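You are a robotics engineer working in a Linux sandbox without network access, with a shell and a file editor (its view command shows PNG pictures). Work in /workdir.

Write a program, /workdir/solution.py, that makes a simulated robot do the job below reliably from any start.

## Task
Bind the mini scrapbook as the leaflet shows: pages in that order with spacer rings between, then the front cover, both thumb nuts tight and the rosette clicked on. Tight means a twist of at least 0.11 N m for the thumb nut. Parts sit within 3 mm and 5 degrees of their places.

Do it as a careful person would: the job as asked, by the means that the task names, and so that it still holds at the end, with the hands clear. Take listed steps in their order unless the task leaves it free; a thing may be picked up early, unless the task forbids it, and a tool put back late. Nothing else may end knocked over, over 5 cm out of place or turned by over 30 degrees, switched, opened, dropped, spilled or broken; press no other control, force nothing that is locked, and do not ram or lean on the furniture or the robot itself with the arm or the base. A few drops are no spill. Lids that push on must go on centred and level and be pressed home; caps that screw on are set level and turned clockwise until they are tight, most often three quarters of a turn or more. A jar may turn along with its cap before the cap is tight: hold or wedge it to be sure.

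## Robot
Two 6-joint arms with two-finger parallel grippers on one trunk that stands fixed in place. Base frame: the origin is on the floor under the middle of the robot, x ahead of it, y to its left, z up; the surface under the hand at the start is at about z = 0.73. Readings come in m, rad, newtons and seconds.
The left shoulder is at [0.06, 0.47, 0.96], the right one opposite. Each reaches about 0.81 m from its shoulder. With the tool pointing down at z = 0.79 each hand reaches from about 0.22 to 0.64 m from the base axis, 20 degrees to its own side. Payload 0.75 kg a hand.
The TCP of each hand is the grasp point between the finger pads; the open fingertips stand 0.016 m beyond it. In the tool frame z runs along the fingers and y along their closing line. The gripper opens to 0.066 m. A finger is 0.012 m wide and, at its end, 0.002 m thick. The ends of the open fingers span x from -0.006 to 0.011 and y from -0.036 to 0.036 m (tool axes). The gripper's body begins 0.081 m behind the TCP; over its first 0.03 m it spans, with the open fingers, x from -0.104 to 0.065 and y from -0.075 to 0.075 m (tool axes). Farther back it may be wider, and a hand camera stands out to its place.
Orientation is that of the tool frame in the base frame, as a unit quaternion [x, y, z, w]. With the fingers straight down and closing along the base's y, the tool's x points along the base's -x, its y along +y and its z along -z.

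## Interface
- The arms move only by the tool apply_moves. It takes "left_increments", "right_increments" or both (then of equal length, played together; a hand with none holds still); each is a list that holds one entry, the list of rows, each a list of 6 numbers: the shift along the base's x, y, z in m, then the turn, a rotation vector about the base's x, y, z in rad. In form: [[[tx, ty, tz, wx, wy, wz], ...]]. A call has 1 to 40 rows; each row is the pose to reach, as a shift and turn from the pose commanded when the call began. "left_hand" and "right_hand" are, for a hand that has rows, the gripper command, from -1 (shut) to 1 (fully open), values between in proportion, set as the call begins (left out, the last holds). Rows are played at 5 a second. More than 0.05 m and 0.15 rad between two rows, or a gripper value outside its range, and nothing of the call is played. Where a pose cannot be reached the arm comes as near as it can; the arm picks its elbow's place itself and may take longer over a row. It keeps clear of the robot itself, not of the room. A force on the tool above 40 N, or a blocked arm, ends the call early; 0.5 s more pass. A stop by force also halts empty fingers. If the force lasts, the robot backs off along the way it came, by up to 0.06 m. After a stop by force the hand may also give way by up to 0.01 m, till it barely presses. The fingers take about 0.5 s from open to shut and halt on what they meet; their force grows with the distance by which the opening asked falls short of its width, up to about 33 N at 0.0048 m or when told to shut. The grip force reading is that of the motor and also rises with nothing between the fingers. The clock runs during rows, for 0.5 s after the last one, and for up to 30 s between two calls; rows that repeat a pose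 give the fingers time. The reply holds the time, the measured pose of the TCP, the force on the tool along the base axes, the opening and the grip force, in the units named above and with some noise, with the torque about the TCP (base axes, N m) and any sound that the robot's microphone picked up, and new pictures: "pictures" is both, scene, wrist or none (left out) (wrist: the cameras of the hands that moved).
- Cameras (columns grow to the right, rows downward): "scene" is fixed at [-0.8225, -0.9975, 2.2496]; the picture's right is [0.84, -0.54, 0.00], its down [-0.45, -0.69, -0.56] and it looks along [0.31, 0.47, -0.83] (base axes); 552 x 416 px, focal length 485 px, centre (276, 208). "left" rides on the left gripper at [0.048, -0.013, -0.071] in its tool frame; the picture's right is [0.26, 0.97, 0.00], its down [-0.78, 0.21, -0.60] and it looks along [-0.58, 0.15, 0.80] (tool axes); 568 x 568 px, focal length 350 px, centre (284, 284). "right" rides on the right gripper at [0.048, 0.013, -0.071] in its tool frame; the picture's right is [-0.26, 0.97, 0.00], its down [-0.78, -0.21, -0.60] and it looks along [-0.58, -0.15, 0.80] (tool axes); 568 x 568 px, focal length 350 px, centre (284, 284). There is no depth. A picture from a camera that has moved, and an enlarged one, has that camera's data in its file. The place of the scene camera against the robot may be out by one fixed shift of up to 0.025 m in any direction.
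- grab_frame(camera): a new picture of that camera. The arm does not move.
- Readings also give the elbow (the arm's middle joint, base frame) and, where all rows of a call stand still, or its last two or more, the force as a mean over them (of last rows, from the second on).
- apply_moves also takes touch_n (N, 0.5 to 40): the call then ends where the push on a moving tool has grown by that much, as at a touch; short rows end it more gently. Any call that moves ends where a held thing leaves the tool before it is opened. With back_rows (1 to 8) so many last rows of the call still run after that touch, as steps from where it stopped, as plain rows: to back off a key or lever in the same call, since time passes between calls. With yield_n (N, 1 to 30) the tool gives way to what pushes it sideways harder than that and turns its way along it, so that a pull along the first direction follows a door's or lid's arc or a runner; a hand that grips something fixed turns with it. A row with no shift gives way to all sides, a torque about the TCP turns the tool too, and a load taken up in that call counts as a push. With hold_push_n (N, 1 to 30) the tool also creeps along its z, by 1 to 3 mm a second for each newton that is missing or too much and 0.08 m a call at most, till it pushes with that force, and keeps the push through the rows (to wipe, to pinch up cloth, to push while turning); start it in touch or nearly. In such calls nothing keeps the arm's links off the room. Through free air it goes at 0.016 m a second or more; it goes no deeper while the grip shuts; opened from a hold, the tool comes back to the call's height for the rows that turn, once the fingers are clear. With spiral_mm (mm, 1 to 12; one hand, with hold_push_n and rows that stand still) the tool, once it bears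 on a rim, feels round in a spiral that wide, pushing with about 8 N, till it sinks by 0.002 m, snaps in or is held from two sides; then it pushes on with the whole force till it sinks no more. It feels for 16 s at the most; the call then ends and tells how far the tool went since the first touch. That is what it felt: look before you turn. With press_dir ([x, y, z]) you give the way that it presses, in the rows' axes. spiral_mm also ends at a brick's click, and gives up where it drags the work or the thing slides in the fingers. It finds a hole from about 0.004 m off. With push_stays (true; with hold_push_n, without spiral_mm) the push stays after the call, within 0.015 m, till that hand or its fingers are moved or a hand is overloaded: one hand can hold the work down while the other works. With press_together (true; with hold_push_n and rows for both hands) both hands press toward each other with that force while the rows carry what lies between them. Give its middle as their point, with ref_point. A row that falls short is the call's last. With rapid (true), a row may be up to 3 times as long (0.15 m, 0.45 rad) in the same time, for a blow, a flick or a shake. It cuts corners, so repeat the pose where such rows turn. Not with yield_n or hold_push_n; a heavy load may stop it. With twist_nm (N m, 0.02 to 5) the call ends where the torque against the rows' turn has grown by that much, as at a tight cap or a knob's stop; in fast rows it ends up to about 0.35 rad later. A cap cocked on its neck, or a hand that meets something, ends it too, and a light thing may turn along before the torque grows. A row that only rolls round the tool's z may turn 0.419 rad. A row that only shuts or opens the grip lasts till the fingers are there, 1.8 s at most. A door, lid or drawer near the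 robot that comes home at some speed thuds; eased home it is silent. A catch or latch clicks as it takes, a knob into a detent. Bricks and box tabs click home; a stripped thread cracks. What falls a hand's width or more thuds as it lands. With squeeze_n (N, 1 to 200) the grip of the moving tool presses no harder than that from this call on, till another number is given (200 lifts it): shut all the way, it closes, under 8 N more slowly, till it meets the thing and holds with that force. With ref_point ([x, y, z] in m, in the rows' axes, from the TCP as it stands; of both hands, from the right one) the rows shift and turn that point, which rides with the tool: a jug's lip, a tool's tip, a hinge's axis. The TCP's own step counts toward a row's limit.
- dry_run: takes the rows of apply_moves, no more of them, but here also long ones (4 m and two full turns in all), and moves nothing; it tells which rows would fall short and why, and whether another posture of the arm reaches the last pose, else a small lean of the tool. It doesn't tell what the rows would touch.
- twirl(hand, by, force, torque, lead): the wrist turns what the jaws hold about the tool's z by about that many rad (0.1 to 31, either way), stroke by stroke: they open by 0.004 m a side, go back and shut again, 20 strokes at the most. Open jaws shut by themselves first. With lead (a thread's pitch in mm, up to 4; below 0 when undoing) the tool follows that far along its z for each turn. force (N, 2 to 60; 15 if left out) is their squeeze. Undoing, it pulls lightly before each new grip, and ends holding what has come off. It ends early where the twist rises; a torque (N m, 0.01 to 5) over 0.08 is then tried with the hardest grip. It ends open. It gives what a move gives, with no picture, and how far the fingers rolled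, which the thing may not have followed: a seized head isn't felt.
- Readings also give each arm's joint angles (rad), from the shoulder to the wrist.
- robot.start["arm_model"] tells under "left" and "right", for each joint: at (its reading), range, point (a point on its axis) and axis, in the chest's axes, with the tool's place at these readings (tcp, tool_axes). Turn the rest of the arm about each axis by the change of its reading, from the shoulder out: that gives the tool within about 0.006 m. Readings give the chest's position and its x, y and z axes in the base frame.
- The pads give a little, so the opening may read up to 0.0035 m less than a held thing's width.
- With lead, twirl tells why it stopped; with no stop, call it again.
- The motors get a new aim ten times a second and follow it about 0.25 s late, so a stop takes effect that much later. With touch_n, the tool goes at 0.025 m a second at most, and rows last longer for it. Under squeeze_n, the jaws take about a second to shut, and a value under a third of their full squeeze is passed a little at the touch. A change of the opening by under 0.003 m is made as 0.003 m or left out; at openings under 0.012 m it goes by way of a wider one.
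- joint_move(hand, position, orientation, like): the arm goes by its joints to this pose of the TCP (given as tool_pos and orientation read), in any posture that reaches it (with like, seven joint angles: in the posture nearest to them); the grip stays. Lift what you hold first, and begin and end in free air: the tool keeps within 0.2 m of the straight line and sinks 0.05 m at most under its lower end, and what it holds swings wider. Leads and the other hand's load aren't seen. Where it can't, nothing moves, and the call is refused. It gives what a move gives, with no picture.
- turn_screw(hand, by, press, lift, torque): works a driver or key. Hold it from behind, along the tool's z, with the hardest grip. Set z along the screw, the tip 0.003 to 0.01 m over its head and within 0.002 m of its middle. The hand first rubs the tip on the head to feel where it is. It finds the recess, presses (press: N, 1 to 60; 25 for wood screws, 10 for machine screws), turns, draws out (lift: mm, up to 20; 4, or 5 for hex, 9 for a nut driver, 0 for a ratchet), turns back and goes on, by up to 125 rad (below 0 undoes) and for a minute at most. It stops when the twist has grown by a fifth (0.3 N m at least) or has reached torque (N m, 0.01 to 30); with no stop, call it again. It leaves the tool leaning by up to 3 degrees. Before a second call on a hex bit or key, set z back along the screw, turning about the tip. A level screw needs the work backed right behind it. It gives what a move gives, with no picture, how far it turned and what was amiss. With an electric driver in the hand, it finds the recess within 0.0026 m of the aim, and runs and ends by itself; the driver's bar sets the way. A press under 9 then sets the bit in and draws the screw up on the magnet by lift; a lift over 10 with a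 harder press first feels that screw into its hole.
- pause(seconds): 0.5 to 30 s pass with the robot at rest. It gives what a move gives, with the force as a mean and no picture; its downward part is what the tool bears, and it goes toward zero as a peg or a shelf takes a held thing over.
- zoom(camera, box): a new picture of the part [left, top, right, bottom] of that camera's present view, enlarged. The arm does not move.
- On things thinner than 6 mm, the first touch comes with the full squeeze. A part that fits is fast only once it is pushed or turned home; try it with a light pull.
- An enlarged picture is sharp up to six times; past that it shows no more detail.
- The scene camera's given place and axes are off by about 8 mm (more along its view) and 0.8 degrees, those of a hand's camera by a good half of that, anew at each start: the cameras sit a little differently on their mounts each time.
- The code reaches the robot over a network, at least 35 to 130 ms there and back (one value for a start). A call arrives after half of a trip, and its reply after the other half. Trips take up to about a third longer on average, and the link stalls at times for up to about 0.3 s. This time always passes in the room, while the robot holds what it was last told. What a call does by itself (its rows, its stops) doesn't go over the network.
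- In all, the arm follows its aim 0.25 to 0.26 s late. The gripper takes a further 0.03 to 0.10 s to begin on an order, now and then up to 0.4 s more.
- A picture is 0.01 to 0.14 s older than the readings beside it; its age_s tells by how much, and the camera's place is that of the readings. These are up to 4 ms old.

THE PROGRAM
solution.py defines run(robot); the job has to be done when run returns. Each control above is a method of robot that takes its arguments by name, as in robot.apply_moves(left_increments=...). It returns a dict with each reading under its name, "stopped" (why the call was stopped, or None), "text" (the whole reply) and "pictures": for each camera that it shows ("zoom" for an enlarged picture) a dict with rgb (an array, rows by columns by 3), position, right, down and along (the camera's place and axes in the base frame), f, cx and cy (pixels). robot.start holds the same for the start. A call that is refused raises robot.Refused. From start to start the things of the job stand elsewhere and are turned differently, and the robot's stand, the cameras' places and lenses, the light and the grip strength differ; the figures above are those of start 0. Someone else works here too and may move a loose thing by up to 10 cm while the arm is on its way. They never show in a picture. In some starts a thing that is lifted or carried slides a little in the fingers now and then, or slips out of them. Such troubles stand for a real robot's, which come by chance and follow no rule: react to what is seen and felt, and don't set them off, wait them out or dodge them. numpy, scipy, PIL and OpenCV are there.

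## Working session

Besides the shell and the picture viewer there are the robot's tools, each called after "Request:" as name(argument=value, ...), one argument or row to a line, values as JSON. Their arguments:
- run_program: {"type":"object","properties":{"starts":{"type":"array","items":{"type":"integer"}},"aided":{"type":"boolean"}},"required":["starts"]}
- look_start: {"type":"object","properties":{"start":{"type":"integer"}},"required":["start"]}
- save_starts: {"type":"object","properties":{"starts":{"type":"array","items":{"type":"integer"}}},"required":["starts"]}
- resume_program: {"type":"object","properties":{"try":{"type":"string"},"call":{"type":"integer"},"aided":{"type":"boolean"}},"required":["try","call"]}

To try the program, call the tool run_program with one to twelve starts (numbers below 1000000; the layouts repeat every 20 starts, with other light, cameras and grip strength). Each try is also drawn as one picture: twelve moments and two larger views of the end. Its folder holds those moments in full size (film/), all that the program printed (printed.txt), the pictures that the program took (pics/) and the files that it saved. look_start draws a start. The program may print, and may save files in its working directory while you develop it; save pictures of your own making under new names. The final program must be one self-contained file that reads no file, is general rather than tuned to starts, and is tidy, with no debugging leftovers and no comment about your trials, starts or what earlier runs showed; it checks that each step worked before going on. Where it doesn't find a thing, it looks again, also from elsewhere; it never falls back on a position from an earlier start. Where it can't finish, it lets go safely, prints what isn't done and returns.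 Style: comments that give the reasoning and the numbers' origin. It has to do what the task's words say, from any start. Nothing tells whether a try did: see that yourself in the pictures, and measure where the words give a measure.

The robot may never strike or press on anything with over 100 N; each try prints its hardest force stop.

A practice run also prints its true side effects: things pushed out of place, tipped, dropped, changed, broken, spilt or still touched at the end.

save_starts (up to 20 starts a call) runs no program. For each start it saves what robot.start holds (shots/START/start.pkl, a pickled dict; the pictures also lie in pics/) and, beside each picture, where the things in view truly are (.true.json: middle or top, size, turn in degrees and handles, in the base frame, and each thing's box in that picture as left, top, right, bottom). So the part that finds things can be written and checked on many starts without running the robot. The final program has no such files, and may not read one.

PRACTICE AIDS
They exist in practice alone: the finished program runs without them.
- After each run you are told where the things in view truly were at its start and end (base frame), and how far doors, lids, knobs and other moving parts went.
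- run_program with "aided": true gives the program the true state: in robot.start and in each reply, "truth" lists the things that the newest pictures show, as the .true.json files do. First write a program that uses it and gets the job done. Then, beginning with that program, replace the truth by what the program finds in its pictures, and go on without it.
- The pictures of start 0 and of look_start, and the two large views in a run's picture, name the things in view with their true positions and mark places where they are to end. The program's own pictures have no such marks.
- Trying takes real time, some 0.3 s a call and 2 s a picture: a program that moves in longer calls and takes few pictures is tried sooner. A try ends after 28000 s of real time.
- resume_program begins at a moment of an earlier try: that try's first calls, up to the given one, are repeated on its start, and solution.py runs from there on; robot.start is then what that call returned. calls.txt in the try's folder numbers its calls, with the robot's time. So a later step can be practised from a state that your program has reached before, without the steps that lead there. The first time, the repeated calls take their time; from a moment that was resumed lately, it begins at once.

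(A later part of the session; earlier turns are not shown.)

View /workdir/pics/nuts057.png

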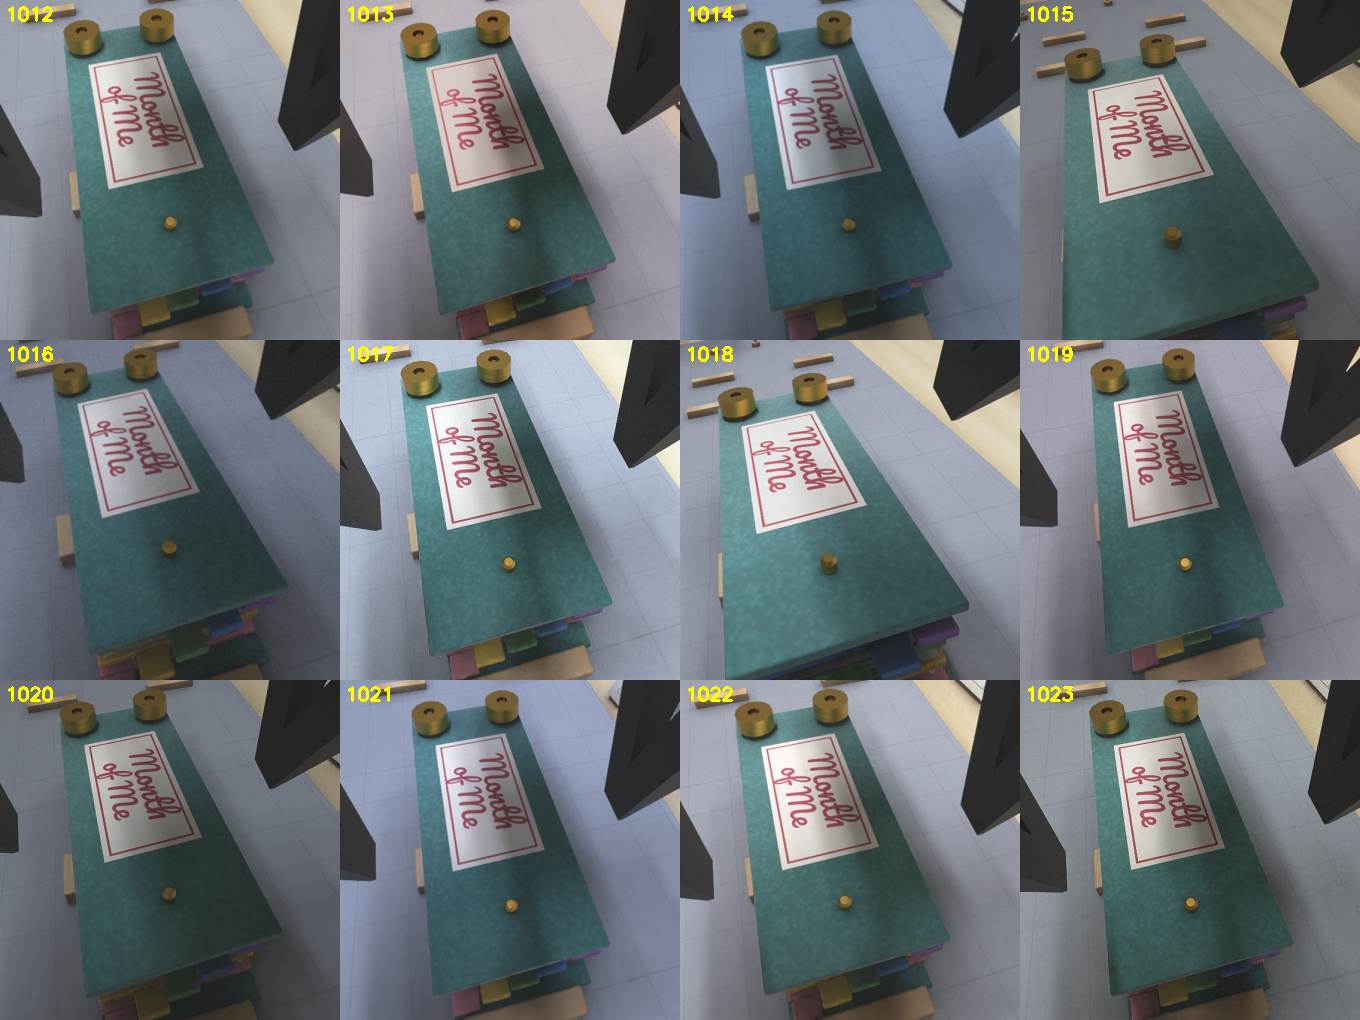

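View /workdir/pics/seq1016.png

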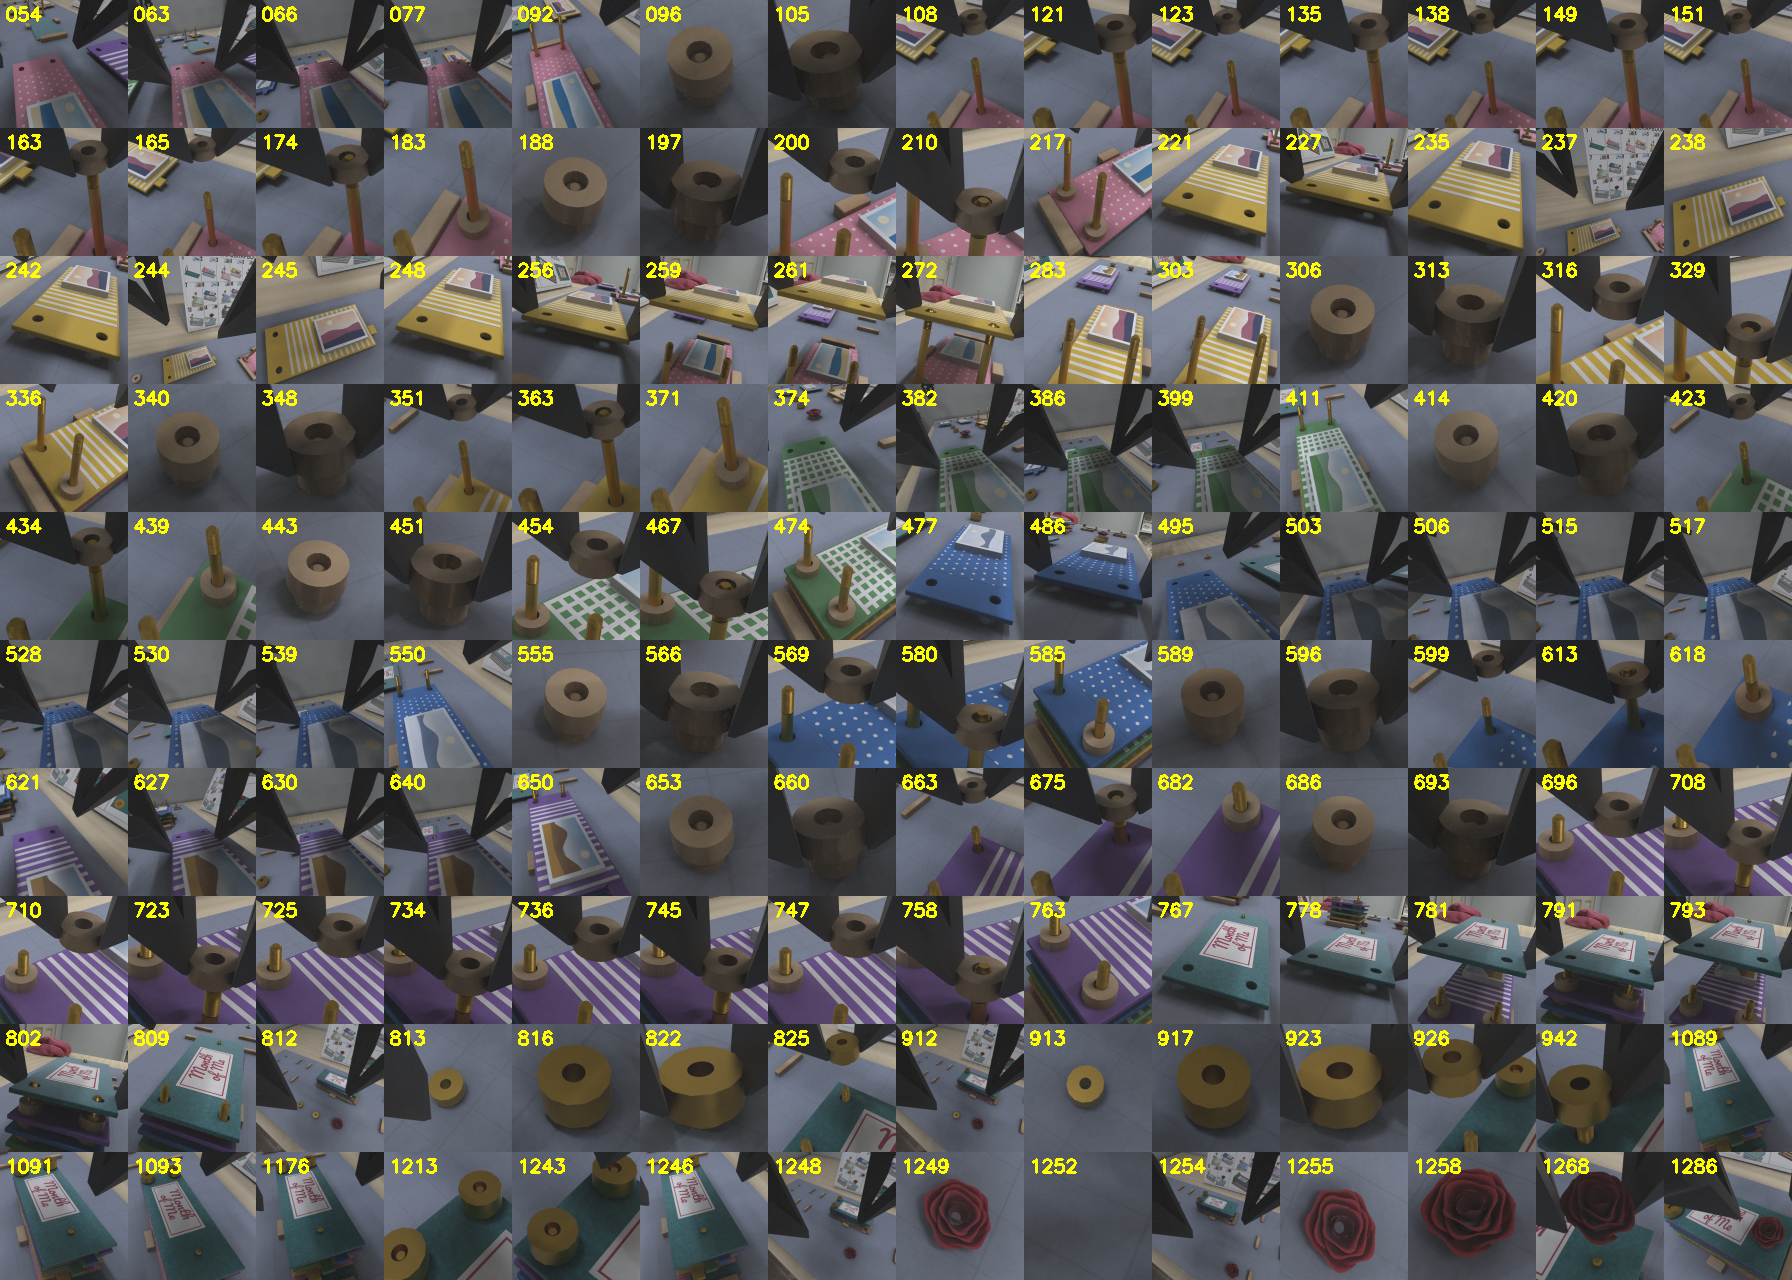

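View /workdir/pics/seq1019.png

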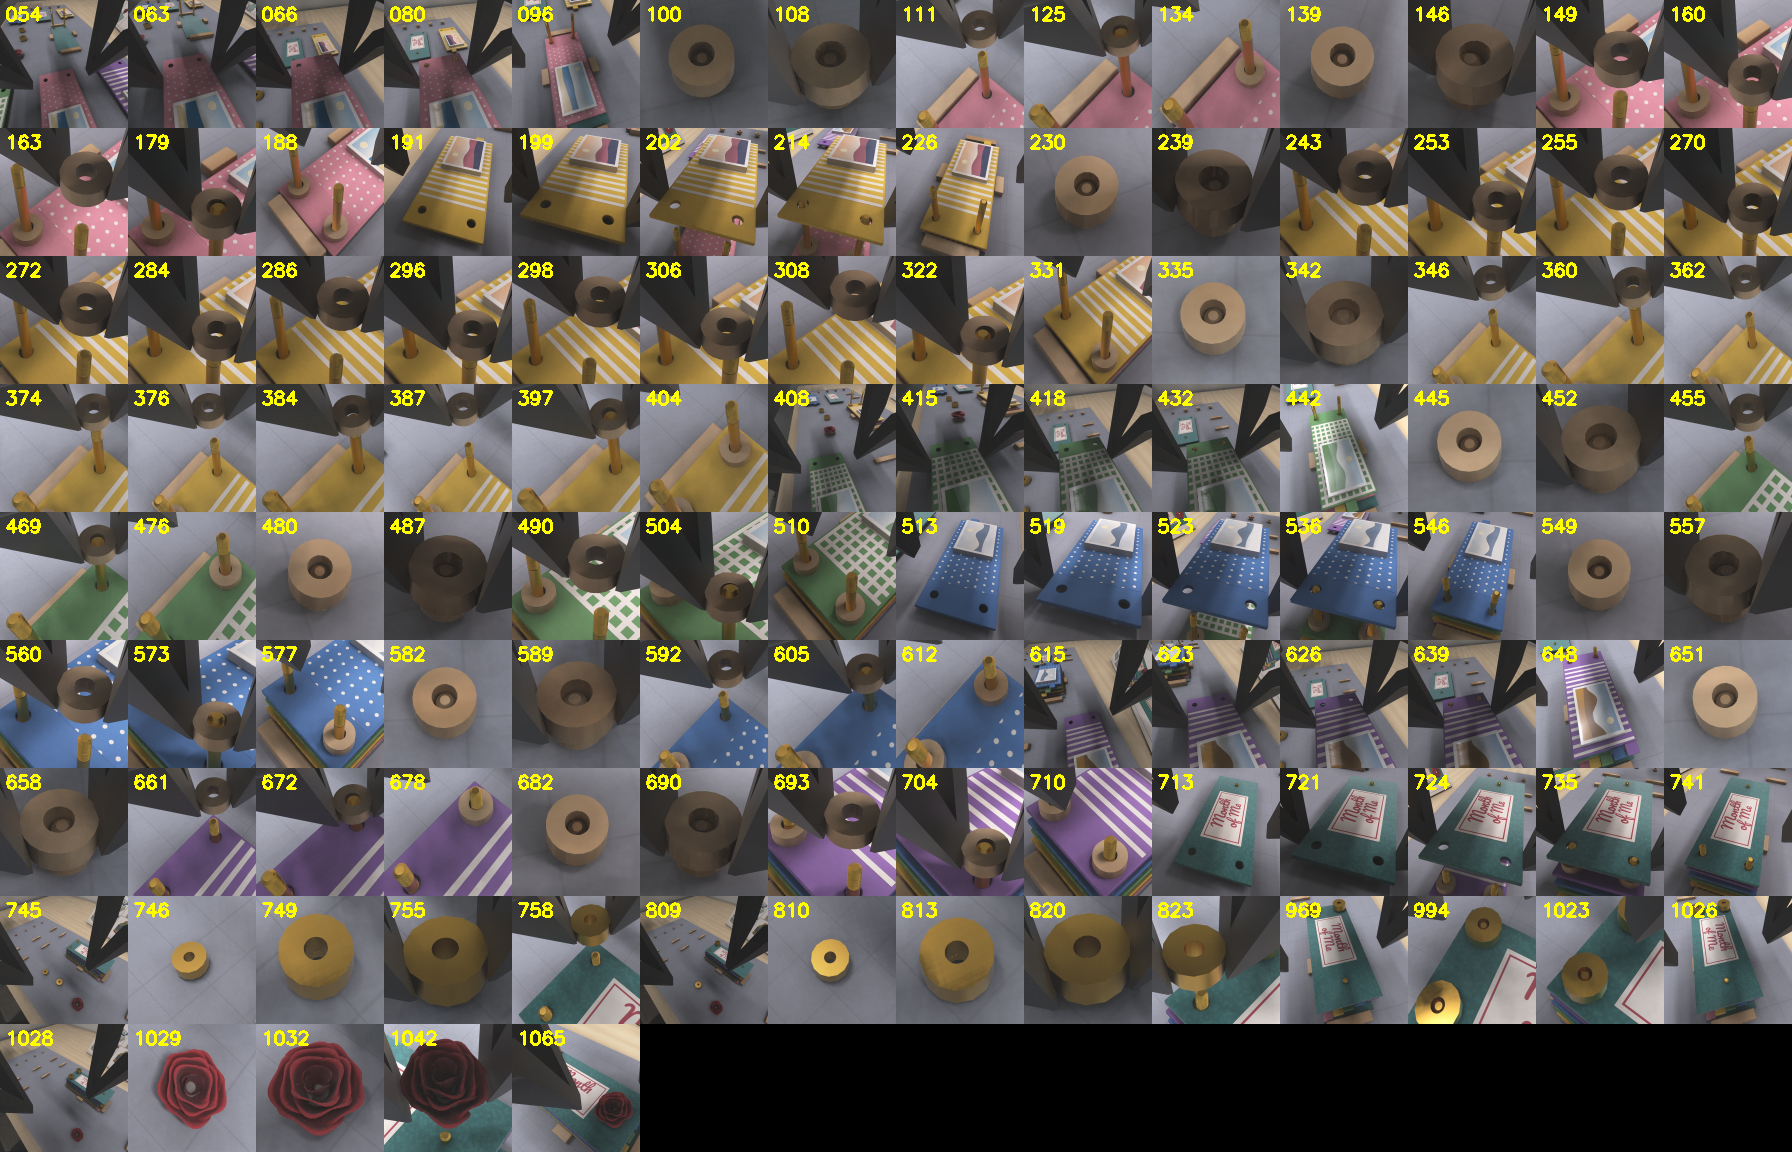

